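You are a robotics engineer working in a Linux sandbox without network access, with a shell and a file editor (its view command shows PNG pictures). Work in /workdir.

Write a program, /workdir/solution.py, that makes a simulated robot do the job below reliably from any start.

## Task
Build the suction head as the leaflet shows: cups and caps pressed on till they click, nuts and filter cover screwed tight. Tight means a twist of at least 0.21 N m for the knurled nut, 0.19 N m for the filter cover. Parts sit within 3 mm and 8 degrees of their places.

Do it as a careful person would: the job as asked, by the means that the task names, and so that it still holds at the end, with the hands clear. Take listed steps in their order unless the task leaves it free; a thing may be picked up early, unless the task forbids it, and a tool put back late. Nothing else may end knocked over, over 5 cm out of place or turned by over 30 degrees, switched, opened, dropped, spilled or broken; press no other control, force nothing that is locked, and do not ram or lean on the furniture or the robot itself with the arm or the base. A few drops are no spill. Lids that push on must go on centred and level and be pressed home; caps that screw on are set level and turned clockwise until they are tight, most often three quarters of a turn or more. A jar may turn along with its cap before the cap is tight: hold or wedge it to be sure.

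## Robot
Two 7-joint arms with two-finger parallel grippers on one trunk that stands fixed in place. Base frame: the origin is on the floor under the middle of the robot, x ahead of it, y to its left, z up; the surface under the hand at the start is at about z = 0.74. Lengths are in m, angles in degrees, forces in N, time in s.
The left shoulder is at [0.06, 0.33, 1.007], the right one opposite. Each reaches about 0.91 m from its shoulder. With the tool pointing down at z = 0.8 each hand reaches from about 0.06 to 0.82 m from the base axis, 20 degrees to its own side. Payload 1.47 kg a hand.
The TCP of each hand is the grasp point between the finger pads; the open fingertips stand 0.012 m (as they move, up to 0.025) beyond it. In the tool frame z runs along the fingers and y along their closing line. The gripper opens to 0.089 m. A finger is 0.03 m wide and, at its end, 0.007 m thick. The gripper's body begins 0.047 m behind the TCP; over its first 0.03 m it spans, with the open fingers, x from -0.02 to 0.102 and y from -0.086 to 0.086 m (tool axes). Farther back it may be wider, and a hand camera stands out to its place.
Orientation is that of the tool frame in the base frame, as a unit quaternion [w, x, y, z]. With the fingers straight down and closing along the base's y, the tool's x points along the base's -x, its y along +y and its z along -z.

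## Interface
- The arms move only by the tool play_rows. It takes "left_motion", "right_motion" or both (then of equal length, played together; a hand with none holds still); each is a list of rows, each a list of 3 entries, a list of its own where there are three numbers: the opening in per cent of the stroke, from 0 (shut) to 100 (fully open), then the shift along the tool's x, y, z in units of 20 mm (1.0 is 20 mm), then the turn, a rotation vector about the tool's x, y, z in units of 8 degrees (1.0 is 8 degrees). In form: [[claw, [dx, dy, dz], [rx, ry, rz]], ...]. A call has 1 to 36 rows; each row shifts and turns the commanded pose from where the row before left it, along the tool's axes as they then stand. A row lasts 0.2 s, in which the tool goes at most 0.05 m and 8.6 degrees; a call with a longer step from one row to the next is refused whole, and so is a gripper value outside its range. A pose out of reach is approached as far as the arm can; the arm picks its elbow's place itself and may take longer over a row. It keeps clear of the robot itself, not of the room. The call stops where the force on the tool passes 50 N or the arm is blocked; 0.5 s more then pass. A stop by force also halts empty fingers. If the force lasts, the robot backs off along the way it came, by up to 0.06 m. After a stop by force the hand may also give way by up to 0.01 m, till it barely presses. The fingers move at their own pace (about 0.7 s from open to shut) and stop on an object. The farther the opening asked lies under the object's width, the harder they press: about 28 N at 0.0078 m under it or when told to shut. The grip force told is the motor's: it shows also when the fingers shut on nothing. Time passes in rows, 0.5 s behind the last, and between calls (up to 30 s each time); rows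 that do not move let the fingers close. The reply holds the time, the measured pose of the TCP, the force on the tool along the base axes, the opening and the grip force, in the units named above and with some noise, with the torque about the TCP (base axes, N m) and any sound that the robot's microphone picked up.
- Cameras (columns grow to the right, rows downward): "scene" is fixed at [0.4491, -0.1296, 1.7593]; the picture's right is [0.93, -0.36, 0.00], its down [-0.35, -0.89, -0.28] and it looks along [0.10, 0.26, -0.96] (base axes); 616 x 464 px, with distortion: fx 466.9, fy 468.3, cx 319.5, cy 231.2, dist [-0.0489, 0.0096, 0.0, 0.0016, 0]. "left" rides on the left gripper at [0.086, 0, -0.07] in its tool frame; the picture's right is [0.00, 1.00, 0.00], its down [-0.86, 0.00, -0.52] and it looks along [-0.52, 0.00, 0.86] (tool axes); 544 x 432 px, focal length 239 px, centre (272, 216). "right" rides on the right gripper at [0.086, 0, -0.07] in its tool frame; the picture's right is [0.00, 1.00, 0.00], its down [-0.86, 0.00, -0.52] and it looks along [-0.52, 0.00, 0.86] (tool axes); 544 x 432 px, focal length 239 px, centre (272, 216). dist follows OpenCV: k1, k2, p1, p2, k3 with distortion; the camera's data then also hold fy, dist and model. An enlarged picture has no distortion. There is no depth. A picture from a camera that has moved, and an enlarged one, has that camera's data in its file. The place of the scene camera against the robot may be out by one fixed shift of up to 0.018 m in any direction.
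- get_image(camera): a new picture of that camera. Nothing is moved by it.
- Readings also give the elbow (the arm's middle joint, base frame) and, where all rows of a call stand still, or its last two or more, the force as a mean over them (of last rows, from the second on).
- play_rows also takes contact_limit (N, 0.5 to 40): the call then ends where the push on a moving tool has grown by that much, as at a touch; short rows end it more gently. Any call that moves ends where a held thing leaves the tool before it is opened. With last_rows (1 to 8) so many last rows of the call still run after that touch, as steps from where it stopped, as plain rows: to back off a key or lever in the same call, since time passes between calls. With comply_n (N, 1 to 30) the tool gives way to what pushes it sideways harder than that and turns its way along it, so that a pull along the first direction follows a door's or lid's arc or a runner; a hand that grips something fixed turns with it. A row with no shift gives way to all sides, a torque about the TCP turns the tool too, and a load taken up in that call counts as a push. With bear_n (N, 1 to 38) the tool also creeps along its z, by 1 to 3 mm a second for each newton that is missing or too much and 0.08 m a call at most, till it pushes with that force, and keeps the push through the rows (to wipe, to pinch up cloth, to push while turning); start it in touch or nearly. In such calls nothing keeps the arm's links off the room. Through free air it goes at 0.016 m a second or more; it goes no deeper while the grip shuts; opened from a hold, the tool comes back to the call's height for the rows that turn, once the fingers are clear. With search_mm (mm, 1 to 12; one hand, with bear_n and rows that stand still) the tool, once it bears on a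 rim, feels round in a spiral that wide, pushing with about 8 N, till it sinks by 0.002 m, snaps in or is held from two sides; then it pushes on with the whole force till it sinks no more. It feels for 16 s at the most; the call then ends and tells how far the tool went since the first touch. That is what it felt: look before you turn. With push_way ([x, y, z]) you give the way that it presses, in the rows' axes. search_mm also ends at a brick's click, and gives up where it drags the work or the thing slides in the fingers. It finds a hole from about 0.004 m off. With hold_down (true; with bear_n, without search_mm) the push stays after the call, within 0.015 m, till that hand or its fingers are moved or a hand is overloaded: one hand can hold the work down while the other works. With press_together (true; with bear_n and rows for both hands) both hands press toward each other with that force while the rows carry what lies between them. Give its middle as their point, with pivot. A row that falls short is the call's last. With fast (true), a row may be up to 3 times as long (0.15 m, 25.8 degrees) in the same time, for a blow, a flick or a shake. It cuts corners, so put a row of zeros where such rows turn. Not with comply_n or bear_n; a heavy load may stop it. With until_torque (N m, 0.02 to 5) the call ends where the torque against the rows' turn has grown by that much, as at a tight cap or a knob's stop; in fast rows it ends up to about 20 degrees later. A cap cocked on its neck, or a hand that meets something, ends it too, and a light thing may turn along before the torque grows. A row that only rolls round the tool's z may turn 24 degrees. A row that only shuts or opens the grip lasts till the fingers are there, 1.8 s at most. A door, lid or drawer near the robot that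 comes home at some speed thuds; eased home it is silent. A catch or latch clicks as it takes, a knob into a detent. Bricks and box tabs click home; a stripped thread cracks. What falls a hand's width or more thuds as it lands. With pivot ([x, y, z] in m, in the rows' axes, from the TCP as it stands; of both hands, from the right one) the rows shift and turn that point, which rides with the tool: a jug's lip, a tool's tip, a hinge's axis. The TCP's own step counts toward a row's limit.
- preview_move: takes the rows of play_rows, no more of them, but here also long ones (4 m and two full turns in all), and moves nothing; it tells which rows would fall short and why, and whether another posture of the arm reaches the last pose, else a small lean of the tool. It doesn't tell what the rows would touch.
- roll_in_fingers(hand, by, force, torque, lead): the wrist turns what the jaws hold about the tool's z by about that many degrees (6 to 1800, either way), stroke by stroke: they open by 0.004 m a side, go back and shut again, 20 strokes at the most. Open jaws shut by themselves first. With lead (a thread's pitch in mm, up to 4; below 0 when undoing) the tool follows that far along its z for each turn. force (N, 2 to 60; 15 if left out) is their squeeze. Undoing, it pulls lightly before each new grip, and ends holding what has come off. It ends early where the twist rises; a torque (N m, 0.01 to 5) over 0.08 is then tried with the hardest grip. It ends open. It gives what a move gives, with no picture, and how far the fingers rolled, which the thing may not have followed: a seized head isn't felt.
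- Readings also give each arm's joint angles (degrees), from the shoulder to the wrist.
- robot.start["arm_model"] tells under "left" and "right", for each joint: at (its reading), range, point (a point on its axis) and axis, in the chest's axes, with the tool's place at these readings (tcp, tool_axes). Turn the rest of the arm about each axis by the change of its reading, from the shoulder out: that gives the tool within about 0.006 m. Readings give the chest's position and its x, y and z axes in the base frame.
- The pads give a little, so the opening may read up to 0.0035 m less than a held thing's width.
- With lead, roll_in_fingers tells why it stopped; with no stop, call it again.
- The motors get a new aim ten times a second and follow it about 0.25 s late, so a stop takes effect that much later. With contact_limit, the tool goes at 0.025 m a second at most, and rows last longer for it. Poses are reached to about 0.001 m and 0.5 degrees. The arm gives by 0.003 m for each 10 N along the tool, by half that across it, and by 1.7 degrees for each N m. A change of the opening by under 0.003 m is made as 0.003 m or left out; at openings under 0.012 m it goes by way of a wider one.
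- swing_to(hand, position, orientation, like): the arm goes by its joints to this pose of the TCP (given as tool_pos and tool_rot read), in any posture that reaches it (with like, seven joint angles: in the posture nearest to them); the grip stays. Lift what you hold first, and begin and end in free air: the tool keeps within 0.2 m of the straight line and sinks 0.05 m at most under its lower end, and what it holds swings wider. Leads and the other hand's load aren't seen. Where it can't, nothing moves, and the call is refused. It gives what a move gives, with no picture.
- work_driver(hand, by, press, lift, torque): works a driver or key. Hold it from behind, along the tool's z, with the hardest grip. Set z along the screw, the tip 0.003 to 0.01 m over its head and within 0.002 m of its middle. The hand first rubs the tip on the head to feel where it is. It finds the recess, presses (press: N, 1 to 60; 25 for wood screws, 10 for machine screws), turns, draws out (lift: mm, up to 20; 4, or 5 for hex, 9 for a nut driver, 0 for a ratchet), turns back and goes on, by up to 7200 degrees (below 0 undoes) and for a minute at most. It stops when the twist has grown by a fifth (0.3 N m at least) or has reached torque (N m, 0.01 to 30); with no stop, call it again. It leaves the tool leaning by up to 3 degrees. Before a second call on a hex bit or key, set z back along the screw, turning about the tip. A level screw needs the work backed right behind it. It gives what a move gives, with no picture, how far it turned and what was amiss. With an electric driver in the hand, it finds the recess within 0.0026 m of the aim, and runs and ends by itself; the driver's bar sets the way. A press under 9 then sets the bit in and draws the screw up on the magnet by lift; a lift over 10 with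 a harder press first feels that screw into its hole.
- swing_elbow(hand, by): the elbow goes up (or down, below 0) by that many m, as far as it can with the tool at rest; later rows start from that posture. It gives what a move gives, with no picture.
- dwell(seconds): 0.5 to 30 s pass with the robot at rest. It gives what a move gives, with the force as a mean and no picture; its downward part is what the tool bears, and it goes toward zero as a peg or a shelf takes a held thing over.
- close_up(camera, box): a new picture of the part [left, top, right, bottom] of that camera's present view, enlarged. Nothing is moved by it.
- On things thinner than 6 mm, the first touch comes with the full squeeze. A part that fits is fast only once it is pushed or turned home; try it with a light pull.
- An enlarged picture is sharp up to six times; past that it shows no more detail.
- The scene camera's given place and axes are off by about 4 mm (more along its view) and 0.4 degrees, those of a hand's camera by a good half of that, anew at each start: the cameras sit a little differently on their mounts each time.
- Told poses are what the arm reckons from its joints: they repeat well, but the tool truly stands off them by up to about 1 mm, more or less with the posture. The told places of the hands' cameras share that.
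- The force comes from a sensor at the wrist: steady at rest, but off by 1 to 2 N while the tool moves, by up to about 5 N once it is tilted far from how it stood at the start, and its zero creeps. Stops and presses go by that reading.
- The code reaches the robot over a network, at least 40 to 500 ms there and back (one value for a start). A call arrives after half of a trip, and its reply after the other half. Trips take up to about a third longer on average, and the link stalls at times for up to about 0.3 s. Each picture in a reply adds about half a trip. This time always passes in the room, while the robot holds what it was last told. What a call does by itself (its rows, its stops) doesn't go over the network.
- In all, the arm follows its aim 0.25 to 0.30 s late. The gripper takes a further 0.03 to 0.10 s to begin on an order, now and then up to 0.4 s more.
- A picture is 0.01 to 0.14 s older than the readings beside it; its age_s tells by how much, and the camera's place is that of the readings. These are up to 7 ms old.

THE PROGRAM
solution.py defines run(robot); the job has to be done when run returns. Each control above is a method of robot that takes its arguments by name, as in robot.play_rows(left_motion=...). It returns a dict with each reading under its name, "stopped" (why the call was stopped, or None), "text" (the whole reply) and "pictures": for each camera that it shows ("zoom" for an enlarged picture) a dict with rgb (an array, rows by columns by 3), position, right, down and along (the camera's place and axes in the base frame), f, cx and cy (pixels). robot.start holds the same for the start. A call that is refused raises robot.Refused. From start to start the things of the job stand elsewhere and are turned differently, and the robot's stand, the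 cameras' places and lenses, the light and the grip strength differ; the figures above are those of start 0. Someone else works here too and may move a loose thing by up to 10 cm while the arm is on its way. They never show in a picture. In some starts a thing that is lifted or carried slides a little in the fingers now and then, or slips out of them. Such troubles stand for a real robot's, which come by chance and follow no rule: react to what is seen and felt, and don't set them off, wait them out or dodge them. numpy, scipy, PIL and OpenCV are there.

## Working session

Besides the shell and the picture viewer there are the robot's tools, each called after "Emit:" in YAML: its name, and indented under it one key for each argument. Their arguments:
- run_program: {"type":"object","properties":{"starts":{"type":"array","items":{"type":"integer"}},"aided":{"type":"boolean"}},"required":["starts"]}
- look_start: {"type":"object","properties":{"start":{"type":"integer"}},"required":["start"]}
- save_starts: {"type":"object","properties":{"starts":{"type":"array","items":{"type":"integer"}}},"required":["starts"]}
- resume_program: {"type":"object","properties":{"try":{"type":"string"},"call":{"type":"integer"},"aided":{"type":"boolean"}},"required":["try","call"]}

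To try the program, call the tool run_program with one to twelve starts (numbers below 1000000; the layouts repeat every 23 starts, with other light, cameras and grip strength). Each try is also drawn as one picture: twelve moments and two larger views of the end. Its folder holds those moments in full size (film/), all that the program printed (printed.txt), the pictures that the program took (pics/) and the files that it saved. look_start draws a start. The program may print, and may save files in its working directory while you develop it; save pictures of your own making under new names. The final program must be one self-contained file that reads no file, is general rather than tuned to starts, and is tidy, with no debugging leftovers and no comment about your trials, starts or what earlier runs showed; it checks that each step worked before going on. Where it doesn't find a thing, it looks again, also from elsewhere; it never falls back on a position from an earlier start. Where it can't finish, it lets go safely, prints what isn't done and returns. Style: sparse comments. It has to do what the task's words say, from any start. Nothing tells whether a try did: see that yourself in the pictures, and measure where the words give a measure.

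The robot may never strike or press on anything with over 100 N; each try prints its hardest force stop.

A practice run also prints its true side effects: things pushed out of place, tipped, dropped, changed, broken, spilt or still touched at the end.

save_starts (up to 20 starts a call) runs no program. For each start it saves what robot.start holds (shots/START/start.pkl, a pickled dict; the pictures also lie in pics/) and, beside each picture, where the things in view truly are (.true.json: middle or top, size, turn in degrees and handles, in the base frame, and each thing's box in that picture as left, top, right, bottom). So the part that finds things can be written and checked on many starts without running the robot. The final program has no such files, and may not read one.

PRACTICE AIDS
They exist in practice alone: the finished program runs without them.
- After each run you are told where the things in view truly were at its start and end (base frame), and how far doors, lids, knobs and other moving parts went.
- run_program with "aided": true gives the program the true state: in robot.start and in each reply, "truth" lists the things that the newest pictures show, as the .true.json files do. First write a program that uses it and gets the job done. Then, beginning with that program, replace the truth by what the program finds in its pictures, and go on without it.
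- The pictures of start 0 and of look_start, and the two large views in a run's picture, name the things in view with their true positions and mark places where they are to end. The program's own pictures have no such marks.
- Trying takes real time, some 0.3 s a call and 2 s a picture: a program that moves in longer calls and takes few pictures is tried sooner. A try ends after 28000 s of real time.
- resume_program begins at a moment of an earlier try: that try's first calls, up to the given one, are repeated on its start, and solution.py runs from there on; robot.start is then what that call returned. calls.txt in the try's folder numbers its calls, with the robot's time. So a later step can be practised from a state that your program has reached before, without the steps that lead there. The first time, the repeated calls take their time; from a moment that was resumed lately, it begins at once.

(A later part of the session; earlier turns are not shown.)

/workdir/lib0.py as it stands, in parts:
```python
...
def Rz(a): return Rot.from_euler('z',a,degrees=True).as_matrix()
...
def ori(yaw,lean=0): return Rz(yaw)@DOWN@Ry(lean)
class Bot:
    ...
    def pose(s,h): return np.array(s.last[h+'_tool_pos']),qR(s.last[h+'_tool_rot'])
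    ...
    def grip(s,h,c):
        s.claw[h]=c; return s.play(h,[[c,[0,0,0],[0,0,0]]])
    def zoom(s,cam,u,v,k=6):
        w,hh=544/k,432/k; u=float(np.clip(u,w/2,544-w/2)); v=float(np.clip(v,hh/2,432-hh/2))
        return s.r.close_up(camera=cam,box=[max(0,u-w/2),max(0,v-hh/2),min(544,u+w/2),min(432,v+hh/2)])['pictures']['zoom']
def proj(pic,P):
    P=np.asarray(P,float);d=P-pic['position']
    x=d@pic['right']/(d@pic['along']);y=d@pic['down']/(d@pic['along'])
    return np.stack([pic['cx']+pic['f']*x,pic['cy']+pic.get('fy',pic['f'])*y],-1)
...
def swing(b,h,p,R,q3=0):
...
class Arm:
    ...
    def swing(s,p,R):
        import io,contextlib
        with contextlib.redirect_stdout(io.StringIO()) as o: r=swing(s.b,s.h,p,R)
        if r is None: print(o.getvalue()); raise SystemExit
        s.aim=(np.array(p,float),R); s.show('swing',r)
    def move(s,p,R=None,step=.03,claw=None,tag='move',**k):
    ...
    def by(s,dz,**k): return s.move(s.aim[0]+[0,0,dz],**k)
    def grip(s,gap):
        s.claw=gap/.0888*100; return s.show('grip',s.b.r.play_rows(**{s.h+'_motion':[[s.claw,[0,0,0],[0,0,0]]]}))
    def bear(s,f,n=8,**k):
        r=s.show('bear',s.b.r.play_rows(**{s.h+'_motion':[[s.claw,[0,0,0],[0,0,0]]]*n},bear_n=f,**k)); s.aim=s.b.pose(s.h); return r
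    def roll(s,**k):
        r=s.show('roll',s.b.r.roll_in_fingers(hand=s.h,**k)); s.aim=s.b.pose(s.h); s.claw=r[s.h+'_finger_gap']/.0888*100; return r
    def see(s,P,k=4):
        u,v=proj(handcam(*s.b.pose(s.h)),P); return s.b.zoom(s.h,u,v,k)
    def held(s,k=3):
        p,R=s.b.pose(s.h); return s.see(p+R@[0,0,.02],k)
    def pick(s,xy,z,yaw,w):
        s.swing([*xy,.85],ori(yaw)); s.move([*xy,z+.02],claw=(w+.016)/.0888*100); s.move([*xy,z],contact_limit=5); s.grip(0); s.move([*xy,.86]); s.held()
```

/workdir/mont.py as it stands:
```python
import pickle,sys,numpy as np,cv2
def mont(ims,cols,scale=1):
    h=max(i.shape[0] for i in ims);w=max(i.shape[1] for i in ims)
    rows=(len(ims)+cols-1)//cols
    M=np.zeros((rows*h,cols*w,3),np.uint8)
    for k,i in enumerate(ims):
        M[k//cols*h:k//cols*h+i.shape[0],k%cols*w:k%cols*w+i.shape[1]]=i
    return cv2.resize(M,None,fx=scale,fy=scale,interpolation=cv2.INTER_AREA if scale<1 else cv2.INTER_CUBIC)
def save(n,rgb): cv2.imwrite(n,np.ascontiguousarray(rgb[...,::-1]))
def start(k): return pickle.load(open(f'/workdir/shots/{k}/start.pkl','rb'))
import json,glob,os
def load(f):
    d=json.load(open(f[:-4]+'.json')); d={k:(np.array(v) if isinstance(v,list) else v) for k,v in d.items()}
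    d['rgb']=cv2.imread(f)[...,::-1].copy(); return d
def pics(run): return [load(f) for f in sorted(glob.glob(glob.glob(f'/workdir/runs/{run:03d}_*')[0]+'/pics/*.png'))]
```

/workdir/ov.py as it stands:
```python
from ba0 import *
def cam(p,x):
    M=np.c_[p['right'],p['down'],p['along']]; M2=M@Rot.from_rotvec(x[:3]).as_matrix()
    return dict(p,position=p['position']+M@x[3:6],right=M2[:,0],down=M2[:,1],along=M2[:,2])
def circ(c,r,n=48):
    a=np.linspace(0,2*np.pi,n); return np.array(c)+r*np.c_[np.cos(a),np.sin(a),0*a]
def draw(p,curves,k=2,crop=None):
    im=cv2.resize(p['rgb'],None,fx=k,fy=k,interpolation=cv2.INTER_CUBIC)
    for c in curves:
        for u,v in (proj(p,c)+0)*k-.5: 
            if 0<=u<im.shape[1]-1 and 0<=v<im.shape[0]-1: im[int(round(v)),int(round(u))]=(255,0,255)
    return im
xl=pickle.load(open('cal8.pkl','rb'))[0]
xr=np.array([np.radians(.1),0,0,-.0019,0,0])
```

View /workdir/view/a.png

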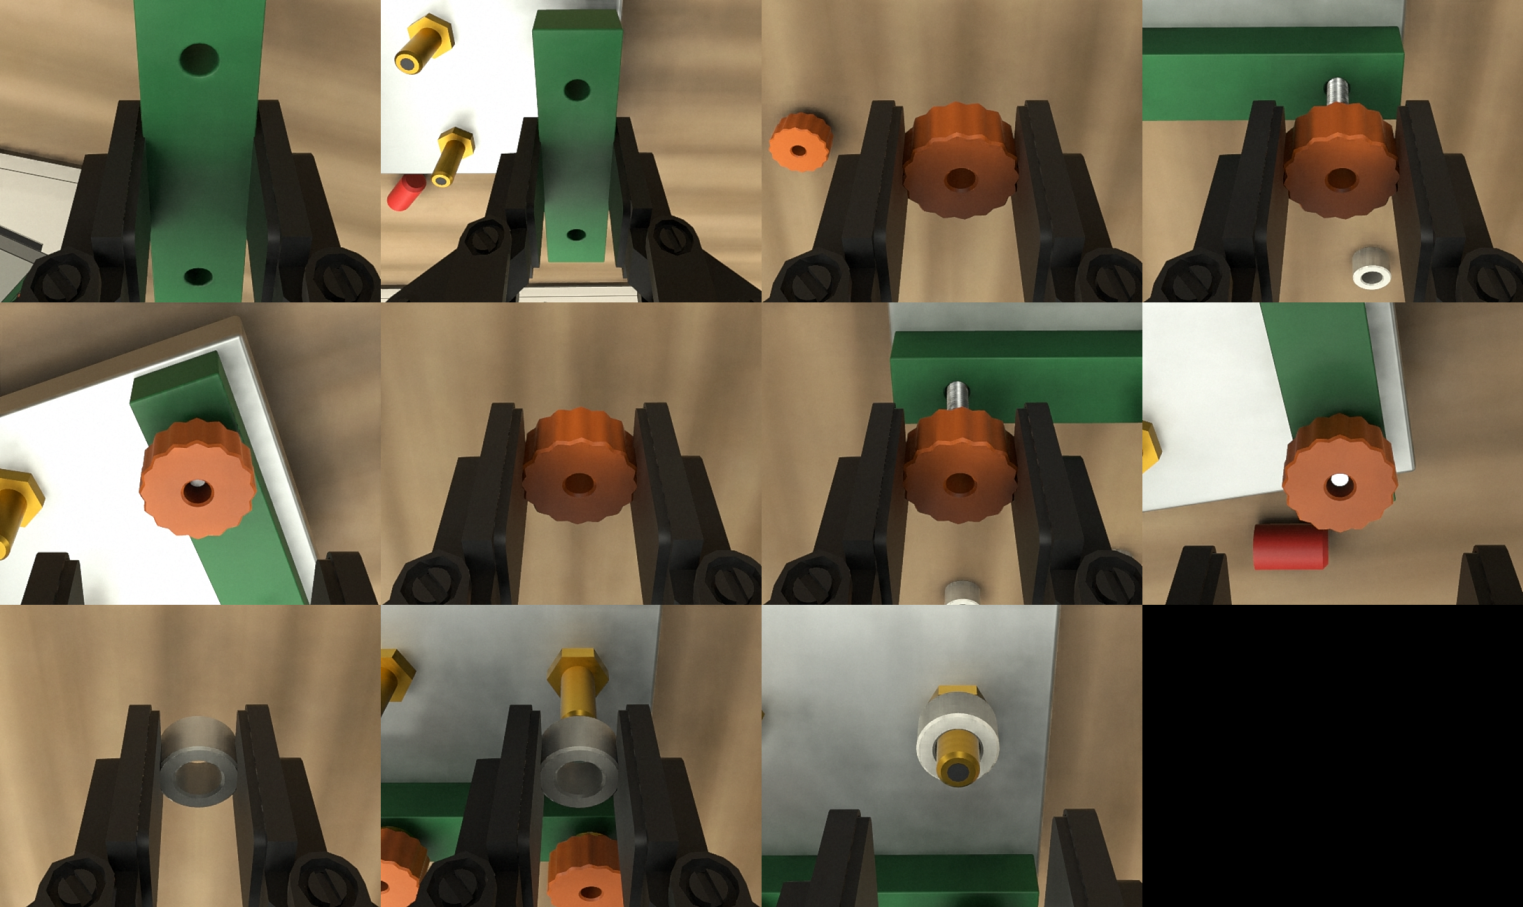

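```bash
cd /workdir; python3 - <<'E'
from ov import *
S=pics(6)[3:] if 0 else [load(f) for f in sorted(glob.glob('runs/006_start0/pics/*.png'))][3:]
xr=np.r_[np.radians([0.2049,0.0283,0.0489]),-.0015,-.0028,-.0015]
ims=[]
for p,yaw in ((S[2],0),(S[3],90)):
    p=cam(p,xr)
    X,Z=np.meshgrid(np.arange(-.14,.14,.0004),np.arange(.25,-.04,-.0004))
    uv=proj(p,np.stack([X+.45,X*0+.2,Z+.95],-1)).astype(np.float32)
    im=cv2.remap(p['rgb'],uv[...,0],uv[...,1],cv2.INTER_CUBIC); im=(255*(im/255)**.6).astype(np.uint8)
    for x in np.arange(-.12,.13,.02): u=int((x+.14)/.0004); im[:,u]=im[:,u]//2+np.array([120,0,0],np.uint8); cv2.putText(im,'%d'%round(x*1000),(u,12),0,.35,(255,255,0))
    for z in np.arange(-.02,.25,.02): v=int((.25-z)/.0004); im[v]=im[v]//2+np.array([120,0,0],np.uint8); cv2.putText(im,'%d'%round(-z*1000),(0,v),0,.35,(255,255,0))
    ims.append(im)
save('view/a.png',mont(ims,2))
E
cat > e5.py <<'E'
def run(robot):
    b=Bot(robot); L=Arm(b,'left'); R=Arm(b,'right'); c=np.array([.6494,.0751])
    x=robot.start['left_tool_pos'][0]
    if abs(x-.4131)<1e-3:
        L.pick([.772,.322],.767,17,.024)
        t=c+[0,.12]
        L.swing([*t,.84],ori(0)); L.move([*t,.803],contact_limit=5,step=.005); L.grip(.04); L.by(.05)
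        L.pick([.474,.305],.769,90,.028)
        t=c+[-.034,.12]
        L.swing([*t,.86],ori(30)); L.move([*t,.842]); L.move([*t,.82],contact_limit=3,step=.004); 
        for i in range(3): r=L.roll(by=1800,torque=.3,lead=1.0); print(r['left_joint angles'])
        L.grip(0); r=L.move(L.aim[0],L.aim[1]@Rz(24),until_torque=.3)
        L.grip(.04);L.by(.05); L.see([*t,.8])
    elif abs(x-.391)<1e-3:
        L.move([.35,.4,1.05])
        R.pick([.522,.067],.767,90,.02)
        t=c+[-.03,-.06]
        R.swing([*t,.86],ori(90)); R.move([*t,.838]); R.move([*t,.805],contact_limit=4,step=.005); R.grip(.032); R.by(.05)
        for xy,t in (([.702,-.158],t),([.7,-.253],c+[.03,-.06])):
            R.pick(xy,.774,90,.034)
            R.swing([*t,.87],ori(90)); R.move([*t,.845]); R.held(); R.move([*t,.815],contact_limit=3,step=.004)
            for f in (6,10,15,20,25): R.bear(f)
            R.held(); R.grip(.046); R.by(.05); R.see([*t,.8])
    elif not hasattr(robot,'x') and robot.start['left_joint angles'][0]>60:
        L.move([.35,.4,1.05])
        t=c+[0,-.14]
        R.pick([.532,.014],.78,90,.023)
        R.swing([*t,.87],ori(90)); R.move([*t,.855]); R.held(); R.move([*t,.82],contact_limit=4,step=.005); R.bear(10); R.grip(.035); R.by(.05);R.see([*t,.8])
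        R.pick([.559,-.188],.785,90,.046)
        R.swing([*t,.89],ori(90)); R.move([*t,.875]); R.held(); R.move([*t,.82],contact_limit=4,step=.005); R.bear(5); 
        for i in range(2): r=R.roll(by=1800,torque=.28,lead=1.5); print(r['right_joint angles'])
        R.by(.06);R.see([*t,.8],3)
    else:
        print(robot.start['left_joint angles'])
        L.pick([.748,.167],.7665,80,.017)
        s=np.array([.5,.5,.7485]); o=Rz(21)@[1,0,0]
        L.swing([.5,.5,.82],ori(201)); L.move([.5,.5,.775]); L.move([.5,.5,.764],contact_limit=3,step=.004); L.grip(.03); L.by(.06); L.see(s)
        Q=ori(201,60); p=s-.003*o; p[2]=.7415; p=p-Q@[-.015,0,.025]
        L.swing(p+[0,0,.08],Q); L.see(s); L.move(p+[0,0,.02]); L.move(p,contact_limit=4,step=.005); L.grip(0); ct=Q.T@(s-b.pose('left')[0]); print(ct)
        L.by(.08); L.held(); Q=ori(201,-30); p=np.array([.5,.5,.7535])-Q@ct
        L.swing(p+[0,0,.08],Q); L.held(); L.move(p+[0,0,.015]); L.move(p-[0,0,.003],contact_limit=3,step=.003); L.grip(.03); L.by(.06); L.see([.5,.5,.75])
        L.pick([.5,.5],.775,90,.017); t=c+[-.03,0]
        L.swing([*t,.87],ori(90)); L.move([*t,.848]); L.held(); L.move([*t,.81],contact_limit=3,step=.004)
        for f in (6,10,15,20,25): L.bear(f)
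        L.held(); L.grip(.03); L.by(.05); L.see([*t,.8])
E
cat lib0.py e5.py > solution.py; for k in 46 69; do head -c0 /dev/null; done; grep -h "^go" runs/006_start{46,69}/printed.txt | cut -c1-50
```

```text
go left [0.4 0.4 1. ] err [-1.1 -0.3 -0.4]  t 1.9 
go left [0.4 0.4 1. ] err [ 0.   0.5 -0.6]  t 1.7 
```

Emit:
save_starts:
  starts: [46,69]

```text
shots/46: start.pkl, pics/000_scene.true.json, pics/000_right.true.json, pics/000_left.true.json
shots/69: start.pkl, pics/000_scene.true.json, pics/000_right.true.json, pics/000_left.true.json
```

```bash
cd /workdir; python3 -c "
from mont import *
for k in (0,23,46,69): print(start(k)['left_tool_pos'],start(k)['left_joint angles'])"
```

```text
[0.4131, 0.2084, 1.0629] [84.3, -35.9, -48.4, 120.2, -26.2, 85.9, -136.0]
[0.391, 0.2464, 1.05] [81.1, -45.8, -46.3, 126.7, -31.3, 89.0, -134.3]
[0.4195, 0.1961, 1.0723] [85.7, -32.8, -49.1, 117.2, -24.3, 86.0, -136.7]
[0.3923, 0.2454, 1.1138] [59.7, -31.7, -32.0, 116.5, -16.2, 91.1, -148.6]
```

View /workdir/view/a.png

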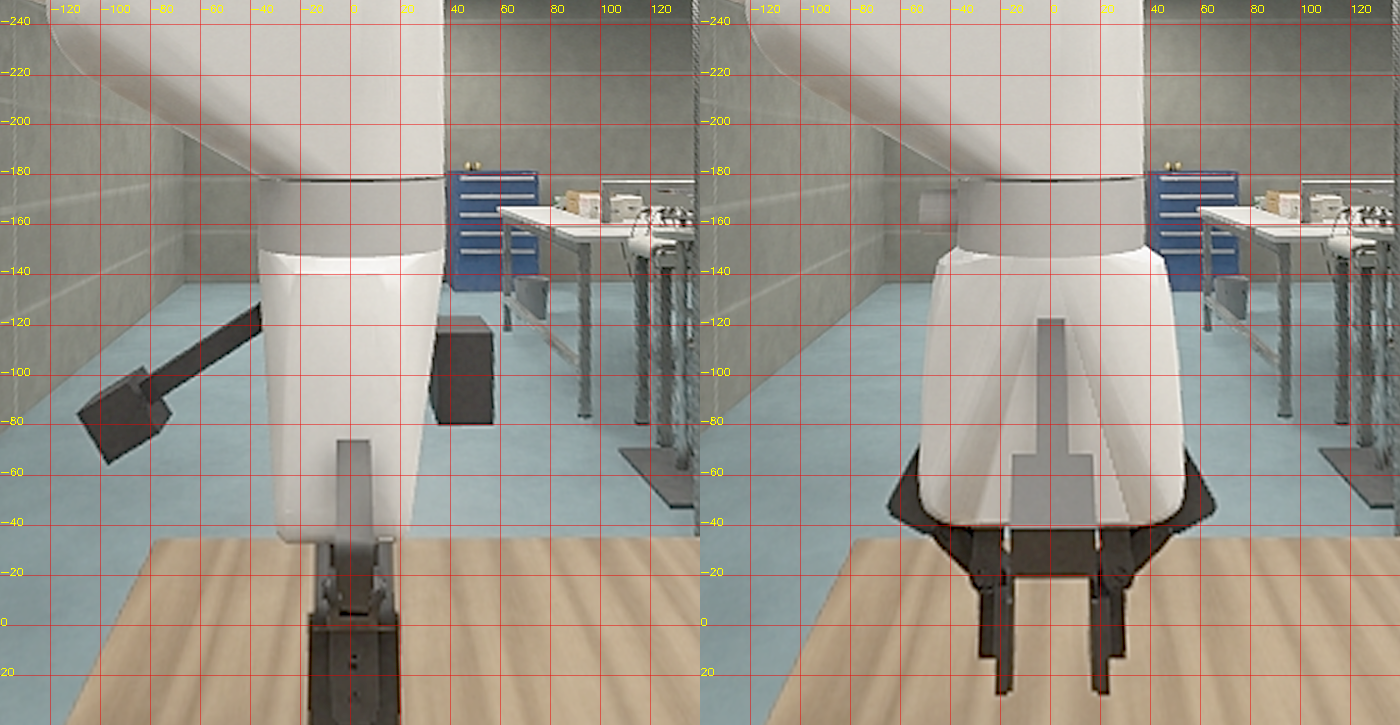

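Emit:
run_program:
  starts: [0,23,46,69]

```text
start 0: the program ran to its end; ended at 191 s after 27 calls; force stops 0; side effects: none; picture: runs/009_start0/film.png
truly, at the start (base frame, m): spacer ring middle [0.68, 0.375, 0.746], turned -156.0 degrees; spacer ring middle [0.522, 0.067, 0.746], turned 0.0 degrees; spacer ring middle [0.598, 0.348, 0.746], turned 52.0 degrees; spacer ring middle [0.454, 0.229, 0.746], turned -74.0 degrees; stop bar middle [0.772, 0.322, 0.748], turned -73.0 degrees; air filter middle [0.532, 0.014, 0.757], turned -126.0 degrees; suction cup middle [0.761, -0.192, 0.757], turned -7.0 degrees; suction cup middle [0.431, -0.212, 0.757], turned -97.0 degrees; suction cup middle [0.7, -0.253, 0.757], turned -95.0 degrees; suction cup middle [0.702, -0.158, 0.757], turned -28.0 degrees; blanking cap middle [0.752, 0.078, 0.748], turned 141.0 degrees; knurled nut middle [0.474, 0.305, 0.748], turned 139.0 degrees; blanking cap middle [0.748, 0.167, 0.748], turned 80.0 degrees; knurled nut middle [0.548, 0.381, 0.748], turned 133.0 degrees; filter cover middle [0.559, -0.188, 0.766], turned -22.0 degrees
truly, at the end (base frame, m): spacer ring middle [0.68, 0.375, 0.746], turned -156.0 degrees; spacer ring middle [0.522, 0.067, 0.746], turned 0.0 degrees; spacer ring middle [0.598, 0.348, 0.746], turned 52.0 degrees; spacer ring middle [0.454, 0.229, 0.746], turned -74.0 degrees; stop bar middle [0.65, 0.195, 0.786], turned -90.0 degrees; air filter middle [0.532, 0.014, 0.757], turned -126.0 degrees; suction cup middle [0.761, -0.192, 0.757], turned -7.0 degrees; suction cup middle [0.431, -0.212, 0.757], turned -97.0 degrees; suction cup middle [0.7, -0.253, 0.757], turned -95.0 degrees; suction cup middle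 [0.702, -0.158, 0.757], turned -28.0 degrees; blanking cap middle [0.752, 0.078, 0.748], turned 141.0 degrees; knurled nut middle [0.616, 0.195, 0.802], turned 50.0 degrees; blanking cap middle [0.748, 0.167, 0.748], turned 80.0 degrees; knurled nut middle [0.548, 0.381, 0.748], turned 133.0 degrees; filter cover middle [0.559, -0.188, 0.766], turned -22.0 degrees; suction head leaflet middle [0.984, 0.123, 0.873], turned -89.0 degrees
-0.1, 3.4] T [0.08, 0.06, 0.01] gap 0.024 28.2 []
grip t17 [0.6497 0.1951 0.8034] d [0.3 0.  0.4] F [0.0, -0.1, 0.0] T [0.02, 0.0, 0.0] gap 0.04 0.2 []
move t18 [0.6497 0.1956 0.8531] d [0.3 0.5 0.1] F [0.2, -0.3, -0.4] T [0.04, 0.03, 0.0] gap 0.04 0.1 []
swing t20 [0.474  0.3056 0.8503] d [0.  0.6 0.3] F [0.1, -0.3, 0.0] T [0.04, 0.02, 0.0] gap 0.04 0.0 []
move t22 [0.4735 0.3053 0.7892] d [-0.5  0.3  0.2] F [-0.2, -0.3, 0.0] T [0.04, -0.03, 0.0] gap 0.044 0.0 []
move t23 [0.4739 0.3049 0.7696] d [-0.1 -0.1  0.6] F [-0.1, -0.4, -0.2] T [0.06, -0.01, 0.0] gap 0.044 0.1 []
grip t24 [0.4742 0.3048 0.7696] d [ 0.2 -0.2  0.6] F [0.0, -0.3, 0.0] T [0.04, -0.01, 0.0] gap 0.0275 27.2 []
move t27 [0.4739 0.3048 0.8597] d [-0.1 -0.2 -0.3] F [0.1, -0.2, 0.0] T [0.03, 0.02, 0.0] gap 0.0275 27.6 []
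swing t29 [0.6154 0.1949 0.8595] d [ 0.  -0.2 -0.5] F [-0.1, -0.4, -0.1] T [0.07, 0.0, 0.0] gap 0.0275 27.6 []
move t30 [0.6156 0.195  0.8415] d [ 0.2 -0.1 -0.5] F [0.2, -0.4, -0.1] T [0.07, 0.02, 0.0] gap 0.0275 27.7 []
move t32 [0.6161 0.1951 0.829 ] d [0.7 0.  9. ] F [0.4, -0.7, 0.5] T [0.12, -0.02, 0.02] gap 0.0272 27.0 ["stopped in row 5 (left hand): the force on the tool changed by as much as was asked; the commanded pose now lies on the row's line, as far along as the tool got"]
roll t91 [0.6156 0.1951 0.8276] d [-0.5  0.  -1.4] F [-0.2, -0.2, 0.1] T [0.04, -0.03, 0.0] gap 0.0413 0.0 ['fingers rolled: 950.0', 'strokes: 6']
[-16.8, 33.3, 35.2, 102.1, -23.1, 51.4, -172.7]
roll t151 [0.616  0.1946 0.8258] d [ 0.4 -0.5 -1.8] F [0.0, -0.4, -0.1] T [0.08, -0.02, 0.0] gap 0.0413 0.0 ['fingers rolled: 900.0', 'strokes: 6']
[-18.4, 34.9, 37.7, 101.2, -26.3, 53.0, -170.2]
roll t186 [0.6158 0.1951 0.8253] d [-0.2  0.5 -0.5] F [-0.1, -0.4, 0.0] T [0.08, -0.04, -0.01] gap 0.0413 0.1 ['fingers rolled: 310.0', 'strokes: 4', 'stopped: the twist at the wrist rose to the torque asked for']
[-5.8, 30.6, 22.2, 102.1, -14.2, 50.0, -89.9]
grip t187 [0.6159 0.1951 0.8254] d [0.1 0.  0.1] F [2.4, -1.6, 0.0] T [0.09, 0.02, -0.05] gap 0.0269 28.2 []
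move t188 [0.6158 0.1949 0.8254] d [ 0.  -0.2  0.1] F [0.2, -0.9, 0.0] T [0.02, -0.04, -0.22] gap 0.0269 27.8 ['stopped in row 2 (left hand): the torque grew by the amount asked; the commanded pose is now the measured one']
grip t189 [0.6161 0.1958 0.8253] d [ 0.3  0.9 -0.1] F [-0.1, -0.6, -0.3] T [0.1, -0.03, -0.01] gap 0.0403 0.0 []
move t190 [0.6161 0.1957 0.8754] d [ 0.3  0.8 -0. ] F [-0.2, -0.4, -0.3] T [0.08, -0.04, -0.01] gap 0.0403 0.0 []

start 23: the program ran to its end; ended at 72 s after 50 calls; force stops 0; side effects: none; picture: runs/009_start23/film.png
truly, at the start (base frame, m): spacer ring middle [0.68, 0.375, 0.746], turned -156.0 degrees; spacer ring middle [0.522, 0.067, 0.746], turned 0.0 degrees; spacer ring middle [0.598, 0.348, 0.746], turned 52.0 degrees; spacer ring middle [0.454, 0.229, 0.746], turned -74.0 degrees; stop bar middle [0.772, 0.322, 0.748], turned -73.0 degrees; air filter middle [0.532, 0.014, 0.757], turned -126.0 degrees; suction cup middle [0.761, -0.192, 0.757], turned -7.0 degrees; suction cup middle [0.431, -0.212, 0.757], turned -97.0 degrees; suction cup middle [0.7, -0.253, 0.757], turned -95.0 degrees; suction cup middle [0.702, -0.158, 0.757], turned -28.0 degrees; blanking cap middle [0.752, 0.078, 0.748], turned 141.0 degrees; knurled nut middle [0.474, 0.305, 0.748], turned 139.0 degrees; blanking cap middle [0.748, 0.167, 0.748], turned 80.0 degrees; knurled nut middle [0.548, 0.381, 0.748], turned 133.0 degrees; filter cover middle [0.559, -0.188, 0.766], turned -22.0 degrees
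truly, at the end (base frame, m): spacer ring middle [0.68, 0.375, 0.746], turned -156.0 degrees; spacer ring middle [0.62, 0.015, 0.789], turned 14.0 degrees; spacer ring middle [0.598, 0.348, 0.746], turned 52.0 degrees; spacer ring middle [0.454, 0.229, 0.746], turned -74.0 degrees; stop bar middle [0.772, 0.322, 0.748], turned -73.0 degrees; air filter middle [0.532, 0.014, 0.757], turned -126.0 degrees; suction cup middle [0.761, -0.192, 0.757], turned -7.0 degrees; suction cup middle [0.431, -0.212, 0.757], turned -97.0 degrees; suction cup middle [0.68, 0.015, 0.812], turned -90.0 degrees; suction cup middle [0.62, 0.015, 0.812], turned -19.0 degrees; blanking cap middle [0.752, 0.078, 0.748], turned 141.0 degrees; knurled nut middle [0.474, 0.305, 0.748], turned 139.0 degrees; blanking cap middle [0.748, 0.167, 0.748], turned 80.0 degrees; knurled nut middle [0.548, 0.381, 0.748], turned 133.0 degrees; filter cover middle [0.559, -0.188, 0.766], turned -22.0 degrees; suction head leaflet middle [0.984, 0.123, 0.873], turned -89.0 degrees
-3.3, -2.0, 9.3] T [-0.02, 0.09, 0.0] gap 0.0327 27.6 []
bear t38 [0.622  0.0167 0.8282] d [ 1.9  1.  -2.7] F [-2.9, -1.8, 13.3] T [-0.02, -0.12, -0.03] gap 0.0323 27.9 ['heard: snap']
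bear t40 [0.6218 0.017  0.8254] d [-0.2  0.3 -2.8] F [-6.2, -2.9, 18.3] T [-0.03, -0.09, -0.1] gap 0.0319 27.5 []
bear t42 [0.62   0.0175 0.8108] d [ -1.8   0.5 -14.6] F [-5.7, -1.5, 12.9] T [-0.03, 0.13, -0.06] gap 0.0293 27.2 []
grip t44 [0.6199 0.0175 0.8108] d [-0.1  0.   0. ] F [-0.1, -0.1, -0.3] T [0.02, -0.01, 0.01] gap 0.046 0.1 []
move t45 [0.6188 0.0147 0.8501] d [ -1.2  -2.8 -10.7] F [-0.4, -0.4, -0.5] T [0.06, -0.04, 0.0] gap 0.046 0.0 []
swing t47 [ 0.7    -0.2525  0.8508] d [0.  0.5 0.8] F [-0.4, 0.2, -0.7] T [0.0, -0.04, -0.02] gap 0.046 0.1 []
move t48 [ 0.6999 -0.2526  0.7939] d [-0.1  0.4 -0.1] F [-0.2, 0.0, 0.1] T [0.01, -0.03, 0.0] gap 0.0502 0.0 []
move t49 [ 0.7    -0.2526  0.7746] d [0.  0.4 0.6] F [-0.1, 0.1, -0.1] T [-0.01, -0.02, 0.01] gap 0.0502 0.1 []
grip t51 [ 0.7001 -0.2527  0.7763] d [0.1 0.3 2.3] F [-0.4, -0.4, 2.7] T [0.04, -0.02, 0.0] gap 0.022 27.4 []
move t52 [ 0.6997 -0.2527  0.8602] d [-0.3  0.3  0.2] F [-0.2, 0.3, -0.5] T [-0.04, -0.04, 0.01] gap 0.0217 27.9 []
swing t54 [0.6794 0.0159 0.8705] d [0.  0.8 0.5] F [0.1, 0.5, -0.1] T [-0.08, 0.01, -0.01] gap 0.0217 28.3 []
move t55 [0.6798 0.0149 0.845 ] d [ 0.4 -0.2  0. ] F [-0.2, 0.2, -0.6] T [-0.03, -0.03, 0.0] gap 0.03 28.8 []
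move t57 [0.6806 0.0153 0.8324] d [ 1.2  0.2 17.4] F [0.7, 1.0, -0.8] T [-0.03, -0.06, -0.01] gap 0.0319 28.3 ["stopped in row 6 (right hand): the force on the tool changed by as much as was asked; the commanded pose now lies on the row's line, as far along as the tool got"]
bear t59 [0.6809 0.0157 0.832 ] d [ 0.3  0.4 -0.4] F [-1.3, -0.1, 5.7] T [-0.08, -0.05, -0.01] gap 0.0319 27.8 []
bear t61 [0.6809 0.0157 0.8319] d [ 0.   0.  -0.1] F [-2.5, -1.8, 9.4] T [-0.13, -0.02, -0.01] gap 0.0319 28.1 []
bear t63 [0.6815 0.0162 0.8309] d [ 0.6  0.5 -1. ] F [-3.1, -0.9, 14.0] T [-0.13, 0.04, -0.01] gap 0.0315 28.0 []
bear t66 [0.6816 0.0169 0.8274] d [ 0.1  0.7 -3.5] F [-6.4, -2.5, 18.8] T [-0.08, -0.08, 0.03] gap 0.0315 28.1 ['heard: snap']
bear t68 [0.6814 0.0179 0.8194] d [-0.2  1.  -8. ] F [-7.4, -3.2, 21.6] T [0.0, 0.14, 0.03] gap 0.0327 26.7 []
grip t70 [0.6804 0.0174 0.8156] d [-1.  -0.5 -3.8] F [-0.1, 0.1, -0.2] T [-0.02, -0.01, 0.0] gap 0.046 0.1 []
move t72 [0.6799 0.0154 0.8486] d [ -1.5  -2.5 -20.8] F [-0.6, 0.0, -0.2] T [-0.01, -0.08, 0.0] gap 0.046 0.0 []

start 46: the program ran to its end; ended at 64 s after 45 calls; force stops 0; side effects: none; picture: runs/009_start46/film.png
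truly, at the start (base frame, m): spacer ring middle [0.68, 0.375, 0.746], turned -156.0 degrees; spacer ring middle [0.522, 0.068, 0.746], turned 0.0 degrees; spacer ring middle [0.598, 0.348, 0.746], turned 52.0 degrees; spacer ring middle [0.454, 0.229, 0.746], turned -74.0 degrees; stop bar middle [0.772, 0.322, 0.748], turned -73.0 degrees; air filter middle [0.532, 0.014, 0.757], turned -126.0 degrees; suction cup middle [0.762, -0.192, 0.757], turned -7.0 degrees; suction cup middle [0.431, -0.212, 0.757], turned -97.0 degrees; suction cup middle [0.7, -0.253, 0.757], turned -95.0 degrees; suction cup middle [0.702, -0.158, 0.757], turned -28.0 degrees; blanking cap middle [0.752, 0.078, 0.748], turned 141.0 degrees; knurled nut middle [0.474, 0.305, 0.748], turned 139.0 degrees; blanking cap middle [0.748, 0.167, 0.748], turned 80.0 degrees; knurled nut middle [0.548, 0.381, 0.748], turned 133.0 degrees; filter cover middle [0.559, -0.188, 0.766], turned -22.0 degrees
truly, at the end (base frame, m): spacer ring middle [0.68, 0.375, 0.746], turned -156.0 degrees; spacer ring middle [0.522, 0.068, 0.746], turned 0.0 degrees; spacer ring middle [0.598, 0.348, 0.746], turned 52.0 degrees; spacer ring middle [0.454, 0.229, 0.746], turned -74.0 degrees; stop bar middle [0.772, 0.322, 0.748], turned -73.0 degrees; air filter middle [0.532, 0.014, 0.757], turned -126.0 degrees; suction cup middle [0.762, -0.192, 0.757], turned -7.0 degrees; suction cup middle [0.431, -0.212, 0.757], turned -97.0 degrees; suction cup middle [0.7, -0.253, 0.757], turned -95.0 degrees; suction cup middle [0.702, -0.158, 0.757], turned -28.0 degrees; blanking cap middle [0.752, 0.078, 0.748], turned 141.0 degrees; knurled nut middle [0.474, 0.305, 0.748], turned 139.0 degrees; blanking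 cap middle [0.62, 0.075, 0.797], turned 51.0 degrees; knurled nut middle [0.548, 0.381, 0.748], turned 133.0 degrees; filter cover middle [0.559, -0.188, 0.766], turned -22.0 degrees; suction head leaflet middle [0.984, 0.123, 0.873], turned -89.0 degrees
8515] d [-0.1  0.3  0.8] F [0.4, 2.0, 0.0] T [-0.26, 0.06, 0.12] gap 0.0168 27.9 []
move t31 [0.5176 0.5066 0.7852] d [-0.   0.  -0.5] F [0.4, 2.1, 0.3] T [-0.28, 0.04, 0.15] gap 0.0168 27.6 []
move t33 [0.5172 0.5067 0.7732] d [-0.4  0.1  5.5] F [0.5, 2.0, 0.4] T [-0.26, 0.08, 0.13] gap 0.0168 28.5 ["stopped in row 7 (left hand): the force on the tool changed by as much as was asked; the commanded pose now lies on the row's line, as far along as the tool got"]
grip t34 [0.5171 0.5067 0.7732] d [-0.1  0.   0. ] F [0.5, 2.1, 0.3] T [-0.26, 0.05, 0.14] gap 0.0296 0.0 []
move t35 [0.5172 0.5072 0.8327] d [ 0.   0.5 -0.5] F [0.2, 2.2, -0.3] T [-0.3, 0.06, 0.16] gap 0.0296 0.2 []
swing t38 [0.5002 0.5001 0.8502] d [0.2 0.1 0.2] F [0.0, -0.1, 0.4] T [0.02, 0.01, 0.0] gap 0.0296 0.1 []
move t40 [0.5002 0.4997 0.7946] d [ 0.2 -0.3 -0.4] F [-0.1, -0.4, -0.1] T [0.06, -0.01, 0.01] gap 0.0328 0.2 []
move t41 [0.5001 0.4997 0.775 ] d [ 0.1 -0.3  0. ] F [0.0, -0.2, 0.2] T [0.02, 0.0, 0.0] gap 0.0328 0.0 []
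grip t42 [0.4999 0.4999 0.7749] d [-0.1 -0.1 -0.1] F [-0.1, 0.0, 0.5] T [0.0, -0.01, 0.0] gap 0.0168 28.1 []
move t43 [0.5001 0.4998 0.8595] d [ 0.1 -0.2 -0.5] F [-0.1, -0.2, 0.4] T [0.03, -0.01, 0.0] gap 0.0168 27.9 []
swing t45 [0.619  0.0739 0.8695] d [-0.4 -1.2 -0.5] F [-0.1, 0.0, 0.1] T [0.02, -0.01, -0.01] gap 0.0168 28.1 []
move t46 [0.6195 0.0751 0.8491] d [0.1 0.  1.1] F [-0.4, -0.5, 0.3] T [0.06, -0.06, 0.01] gap 0.0168 28.6 []
move t49 [0.6198 0.0744 0.8201] d [ 0.4 -0.7 10.1] F [2.5, -1.8, -1.1] T [0.0, -0.1, 0.0] gap 0.0168 27.9 ["stopped in row 9 (left hand): the force on the tool changed by as much as was asked; the commanded pose now lies on the row's line, as far along as the tool got"]
bear t51 [0.6199 0.0744 0.8191] d [ 0.1  0.  -1. ] F [0.2, -0.5, 6.3] T [0.03, 0.02, 0.0] gap 0.0168 27.9 []
bear t54 [0.6202 0.0743 0.818 ] d [ 0.3 -0.1 -1.1] F [-1.6, 0.3, 9.8] T [0.05, 0.08, -0.01] gap 0.0168 27.8 ['heard: snap']
bear t56 [0.6202 0.0744 0.8179] d [ 0.   0.1 -0.1] F [-4.6, 1.8, 14.9] T [0.08, 0.16, 0.0] gap 0.0168 27.8 []
bear t58 [0.6203 0.0743 0.8175] d [ 0.1 -0.1 -0.4] F [-7.1, 3.0, 19.3] T [0.13, 0.19, -0.01] gap 0.0168 27.8 []
bear t60 [0.6205 0.0733 0.8091] d [ 0.2 -1.  -8.4] F [-7.6, 1.8, 21.5] T [0.08, 0.19, 0.0] gap 0.0168 28.2 []
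grip t63 [0.6204 0.0734 0.8088] d [-0.1  0.1 -0.3] F [0.1, -0.1, 0.3] T [0.02, 0.02, 0.0] gap 0.03 0.1 []
move t64 [0.6195 0.0749 0.8444] d [ -1.    1.6 -14.7] F [0.2, 0.0, 0.0] T [0.0, 0.04, 0.0] gap 0.03 0.1 []

start 69: the program ran to its end; ended at 65 s after 45 calls; force stops 0; side effects: none; picture: runs/009_start69/film.png
truly, at the start (base frame, m): spacer ring middle [0.68, 0.375, 0.746], turned -156.0 degrees; spacer ring middle [0.522, 0.067, 0.746], turned 0.0 degrees; spacer ring middle [0.598, 0.348, 0.746], turned 52.0 degrees; spacer ring middle [0.454, 0.229, 0.746], turned -74.0 degrees; stop bar middle [0.772, 0.322, 0.748], turned -73.0 degrees; air filter middle [0.532, 0.014, 0.757], turned -126.0 degrees; suction cup middle [0.761, -0.192, 0.757], turned -7.0 degrees; suction cup middle [0.431, -0.212, 0.757], turned -97.0 degrees; suction cup middle [0.7, -0.253, 0.757], turned -95.0 degrees; suction cup middle [0.702, -0.158, 0.757], turned -28.0 degrees; blanking cap middle [0.752, 0.078, 0.748], turned 141.0 degrees; knurled nut middle [0.474, 0.305, 0.748], turned 139.0 degrees; blanking cap middle [0.748, 0.167, 0.748], turned 80.0 degrees; knurled nut middle [0.548, 0.381, 0.748], turned 133.0 degrees; filter cover middle [0.559, -0.188, 0.766], turned -22.0 degrees
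truly, at the end (base frame, m): spacer ring middle [0.68, 0.375, 0.746], turned -156.0 degrees; spacer ring middle [0.522, 0.067, 0.746], turned 0.0 degrees; spacer ring middle [0.598, 0.348, 0.746], turned 52.0 degrees; spacer ring middle [0.454, 0.229, 0.746], turned -74.0 degrees; stop bar middle [0.772, 0.322, 0.748], turned -73.0 degrees; air filter middle [0.532, 0.014, 0.757], turned -126.0 degrees; suction cup middle [0.761, -0.192, 0.757], turned -7.0 degrees; suction cup middle [0.431, -0.212, 0.757], turned -97.0 degrees; suction cup middle [0.7, -0.253, 0.757], turned -95.0 degrees; suction cup middle [0.702, -0.158, 0.757], turned -28.0 degrees; blanking cap middle [0.752, 0.078, 0.748], turned 141.0 degrees; knurled nut middle [0.474, 0.305, 0.748], turned 139.0 degrees; blanking cap middle [0.779, 0.115, 0.748], turned 77.0 degrees; knurled nut middle [0.548, 0.381, 0.748], turned 133.0 degrees; filter cover middle [0.559, -0.188, 0.766], turned -22.0 degrees; suction head leaflet middle [0.984, 0.123, 0.873], turned -89.0 degrees
0.1 -0.6  0.3] F [0.1, 0.0, 0.3] T [0.0, 0.04, -0.04] gap 0.0 17.4 []
[-0.0076 -0.0005  0.0245]
move t25 [0.4835 0.4933 0.8462] d [-0.5 -0.6 -0.8] F [0.4, -0.1, 0.0] T [0.01, 0.04, -0.02] gap 0.0 17.8 []
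swing t29 [0.5178 0.5067 0.8507] d [ 0.1  0.4 -0.2] F [-0.3, 0.1, 0.2] T [-0.01, -0.05, 0.01] gap 0.0 18.1 []
move t31 [0.518  0.5064 0.7861] d [0.3 0.1 0.2] F [0.2, 0.2, 0.6] T [0.0, -0.02, 0.01] gap 0.0 18.0 []
move t33 [0.5178 0.5065 0.7686] d [0.1 0.2 0.7] F [-1.0, -0.1, 2.8] T [-0.03, -0.02, 0.03] gap 0.0 17.8 []
grip t34 [0.5179 0.5068 0.769 ] d [0.2 0.5 1.1] F [-0.9, 1.1, 2.9] T [-0.01, -0.05, 0.02] gap 0.0296 0.1 []
move t35 [0.5173 0.506  0.8273] d [-0.4 -0.3 -0.6] F [-0.1, 0.3, -0.2] T [-0.03, 0.0, 0.03] gap 0.0299 0.1 []
swing t38 [0.5004 0.4999 0.8501] d [ 0.4 -0.1  0.1] F [0.0, 0.2, 0.4] T [-0.03, -0.01, 0.0] gap 0.0299 0.1 []
move t40 [0.5001 0.4995 0.7945] d [ 0.1 -0.5 -0.5] F [0.1, -0.2, 0.0] T [0.02, 0.01, 0.0] gap 0.0328 0.1 []
move t41 [0.4997 0.5003 0.7753] d [-0.3  0.3  0.3] F [-0.1, 0.1, 0.4] T [-0.01, -0.03, 0.0] gap 0.0328 0.1 []
grip t42 [0.4996 0.5003 0.7752] d [-0.4  0.3  0.2] F [0.0, 0.1, 0.6] T [-0.01, 0.0, 0.0] gap 0.0 17.4 []
move t44 [0.4997 0.5    0.86  ] d [-0.3  0.   0. ] F [0.3, -0.1, 0.6] T [0.02, 0.04, 0.0] gap 0.0 17.7 []
swing t46 [0.6201 0.0761 0.8702] d [0.7 1.  0.2] F [0.2, 0.2, 0.2] T [-0.03, 0.03, 0.0] gap 0.0 18.3 []
move t48 [0.6194 0.0747 0.8482] d [ 0.  -0.4  0.2] F [0.1, 0.4, 0.4] T [-0.06, 0.01, 0.01] gap 0.0 17.6 []
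move t50 [0.6196 0.0745 0.829 ] d [ 0.2 -0.6 19. ] F [0.0, 0.2, 1.3] T [-0.03, 0.03, 0.01] gap 0.0 17.7 ["stopped in row 7 (left hand): the force on the tool changed by as much as was asked; the commanded pose now lies on the row's line, as far along as the tool got"]
bear t53 [0.6196 0.0745 0.8289] d [ 0.   0.  -0.1] F [-2.2, 1.3, 5.6] T [0.0, 0.08, 0.0] gap 0.0 18.1 []
bear t55 [0.6196 0.0745 0.8289] d [0. 0. 0.] F [-4.7, 2.4, 10.3] T [0.05, 0.14, 0.0] gap 0.0 18.3 []
bear t57 [0.6196 0.0745 0.8289] d [0. 0. 0.] F [-7.4, 3.6, 15.0] T [0.06, 0.2, 0.01] gap 0.0 18.2 []
bear t59 [0.6198 0.0744 0.8289] d [ 0.2 -0.1  0. ] F [-10.0, 4.9, 19.6] T [0.1, 0.27, 0.01] gap 0.0 18.2 []
bear t62 [0.6201 0.0743 0.8289] d [ 0.3 -0.1  0. ] F [-13.2, 6.3, 25.8] T [0.15, 0.34, 0.01] gap 0.0 18.2 []
grip t64 [0.6205 0.0747 0.829 ] d [0.4 0.4 0.1] F [0.4, 0.1, 0.2] T [-0.01, 0.05, 0.0] gap 0.0299 0.0 []
move t65 [0.6198 0.075  0.8635] d [ -0.3   0.7 -15.4] F [0.1, -0.1, 0.0] T [0.02, 0.0, 0.0] gap 0.0299 0.1 []
```

```bash
cd /workdir; sed -n 11,22p runs/009_start23/printed.txt | cut -c1-140; echo; head -20 runs/009_start46/printed.txt | cut -c1-140; echo; head -8 runs/009_start69/printed.txt | cut -c1-140; python3 -c "
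from mont import *
p=[load(f) for r in ('23','46') for f in sorted(glob.glob('runs/009_start%s/pics/*zoom.png'%r))]
save('view/a.png',mont([v['rgb'] for v in p],5,0.62))
"
```

```text
move t19 [0.6192 0.0152 0.8795] d [-0.9  0.6 -0.8] F [-0.2, 0.2, -0.9] T [-0.04, -0.03, 0.0] gap 0.0319 0.0 []
swing t21 [ 0.702  -0.1591  0.8499] d [ 0.  -1.1 -0.1] F [-0.6, -0.4, 0.1] T [0.02, -0.08, 0.01] gap 0.0319 0.0 []
move t22 [ 0.7018 -0.1585  0.7939] d [-0.2 -0.5 -0.1] F [-0.1, 0.2, -0.6] T [-0.03, -0.02, 0.01] gap 0.0502 0.1 []
move t23 [ 0.7016 -0.1582  0.7741] d [-0.4 -0.2  0.1] F [-0.3, 0.2, 0.0] T [-0.03, -0.04, 0.01] gap 0.0502 0.2 []
grip t24 [ 0.702  -0.1579  0.7754] d [0.  0.1 1.4] F [0.1, 0.6, 2.2] T [-0.02, -0.01, 0.01] gap 0.0228 27.7 []
move t26 [ 0.7014 -0.158   0.8606] d [-0.6  0.   0.6] F [-0.1, 0.2, 0.0] T [-0.03, -0.01, 0.0] gap 0.0224 27.9 []
swing t28 [0.6201 0.0144 0.87  ] d [ 0.7 -0.7  0. ] F [0.0, 0.3, -0.3] T [-0.04, 0.01, 0.01] gap 0.0224 27.7 []
move t30 [0.6194 0.015  0.8445] d [ 0.  -0.1 -0.5] F [-0.1, 0.1, -0.2] T [-0.01, -0.02, 0.0] gap 0.0224 27.9 []
move t31 [0.6194 0.0155 0.8401] d [ 0.   0.4 25.1] F [0.0, 0.6, 0.4] T [-0.06, -0.02, 0.01] gap 0.0224 27.9 ["stopped in row 4 (right hand):
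bear t33 [0.6197 0.0152 0.8337] d [ 0.3 -0.3 -6.4] F [-0.1, 0.4, -0.3] T [-0.05, -0.03, 0.01] gap 0.0327 27.4 []
bear t36 [0.6201 0.0157 0.8309] d [ 0.4  0.5 -2.8] F [-3.3, -2.0, 9.3] T [-0.02, 0.09, 0.0] gap 0.0327 27.6 []
bear t38 [0.622  0.0167 0.8282] d [ 1.9  1.  -2.7] F [-2.9, -1.8, 13.3] T [-0.02, -0.12, -0.03] gap 0.0323 27.9 ['heard: snap']

[85.7, -32.8, -49.1, 117.2, -24.3, 86.0, -136.7]
swing t3 [0.748  0.1666 0.8494] d [ 0.  -0.4 -0.6] F [0.0, -0.1, 0.3] T [0.02, -0.01, 0.01] gap 0.0888 0.1 []
move t4 [0.7482 0.167  0.7867] d [0.2 0.  0.2] F [0.1, -0.2, 0.6] T [0.02, 0.0, 0.0] gap 0.0328 0.1 []
move t6 [0.7477 0.1671 0.7658] d [-0.3  0.1 -0.7] F [-0.3, 0.0, 0.7] T [0.01, -0.04, 0.01] gap 0.0328 0.0 []
grip t7 [0.7479 0.1671 0.7665] d [-0.1  0.1  0. ] F [-0.3, -0.3, 0.1] T [0.05, -0.05, 0.0] gap 0.0168 28.5 []
move t8 [0.748  0.1673 0.8604] d [0.  0.3 0.4] F [-0.3, 0.1, 0.3] T [-0.01, -0.04, 0.0] gap 0.0168 28.1 []
swing t11 [0.5    0.4999 0.8198] d [ 0.  -0.1 -0.2] F [0.2, -0.3, 0.0] T [0.05, 0.02, 0.0] gap 0.0168 27.7 []
move t12 [0.5002 0.4999 0.775 ] d [ 0.2 -0.1  0. ] F [-0.2, -0.1, 0.0] T [0.01, -0.04, 0.0] gap 0.0168 27.8 []
move t14 [0.5004 0.5004 0.7663] d [0.4 0.4 2.3] F [-0.3, -0.1, 0.7] T [0.01, -0.04, 0.0] gap 0.0168 27.8 ["stopped in row 3 (left hand): the
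grip t15 [0.5004 0.5005 0.7663] d [0.  0.1 0. ] F [-0.2, -0.2, 0.1] T [0.03, -0.03, 0.0] gap 0.03 0.1 []
move t16 [0.4996 0.4998 0.8255] d [-0.8 -0.6 -0.8] F [0.0, -0.2, -0.2] T [0.02, -0.01, -0.01] gap 0.03 0.0 []
swing t20 [0.4836 0.4937 0.8472] d [-0.4 -0.2  0.2] F [-1.3, -3.1, -0.6] T [0.3, -0.22, 0.28] gap 0.03 0.0 []
move t21 [0.4837 0.4936 0.7873] d [-0.3 -0.3  0.3] F [-1.1, -3.5, -1.0] T [0.33, -0.21, 0.34] gap 0.03 0.2 []
move t23 [0.4841 0.4937 0.7673] d [ 0.1 -0.2  0.3] F [-1.3, -3.3, -1.0] T [0.33, -0.23, 0.31] gap 0.03 0.0 []
grip t24 [0.484  0.4937 0.7673] d [ 0.  -0.2  0.3] F [-1.4, -3.3, -0.9] T [0.34, -0.25, 0.32] gap 0.0168 27.5 []
[-0.0077 -0.0001  0.0243]
move t25 [0.4834 0.494  0.8467] d [-0.6  0.1 -0.3] F [-1.4, -3.4, -1.1] T [0.34, -0.25, 0.32] gap 0.0168 28.2 []
swing t29 [0.5175 0.5069 0.8515] d [-0.1  0.3  0.8] F [0.4, 2.0, 0.0] T [-0.26, 0.06, 0.12] gap 0.0168 27.9 []
move t31 [0.5176 0.5066 0.7852] d [-0.   0.  -0.5] F [0.4, 2.1, 0.3] T [-0.28, 0.04, 0.15] gap 0.0168 27.6 []
move t33 [0.5172 0.5067 0.7732] d [-0.4  0.1  5.5] F [0.5, 2.0, 0.4] T [-0.26, 0.08, 0.13] gap 0.0168 28.5 ["stopped in row 7 (left hand): t

[59.7, -31.7, -32.0, 116.5, -16.2, 91.1, -148.6]
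swing t3 [0.7476 0.1674 0.8495] d [-0.4  0.4 -0.5] F [0.0, 0.1, 0.2] T [-0.02, 0.0, 0.0] gap 0.0887 0.1 []
move t4 [0.7478 0.1671 0.7873] d [-0.2  0.1  0.8] F [0.2, 0.1, 0.6] T [-0.01, 0.02, 0.0] gap 0.0332 0.1 []
move t6 [0.7479 0.1671 0.7668] d [-0.1  0.1  0.3] F [0.0, 0.2, 0.1] T [-0.02, 0.0, 0.01] gap 0.0332 0.0 []
grip t7 [0.7479 0.1671 0.7666] d [-0.1  0.1  0.1] F [0.0, -0.2, 0.3] T [0.03, -0.01, 0.01] gap 0.0 15.8 []
move t8 [0.7482 0.1672 0.86  ] d [0.2 0.2 0. ] F [0.2, 0.1, 0.3] T [-0.01, 0.03, 0.01] gap 0.0 15.9 []
swing t11 [0.4997 0.5004 0.8196] d [-0.3  0.4 -0.4] F [0.0, -0.2, 0.3] T [0.03, -0.01, 0.0] gap 0.0 16.5 []
move t12 [0.5003 0.5001 0.775 ] d [0.3 0.1 0. ] F [0.2, 0.1, 0.4] T [-0.01, 0.01, 0.0] gap 0.0 16.2 []
```

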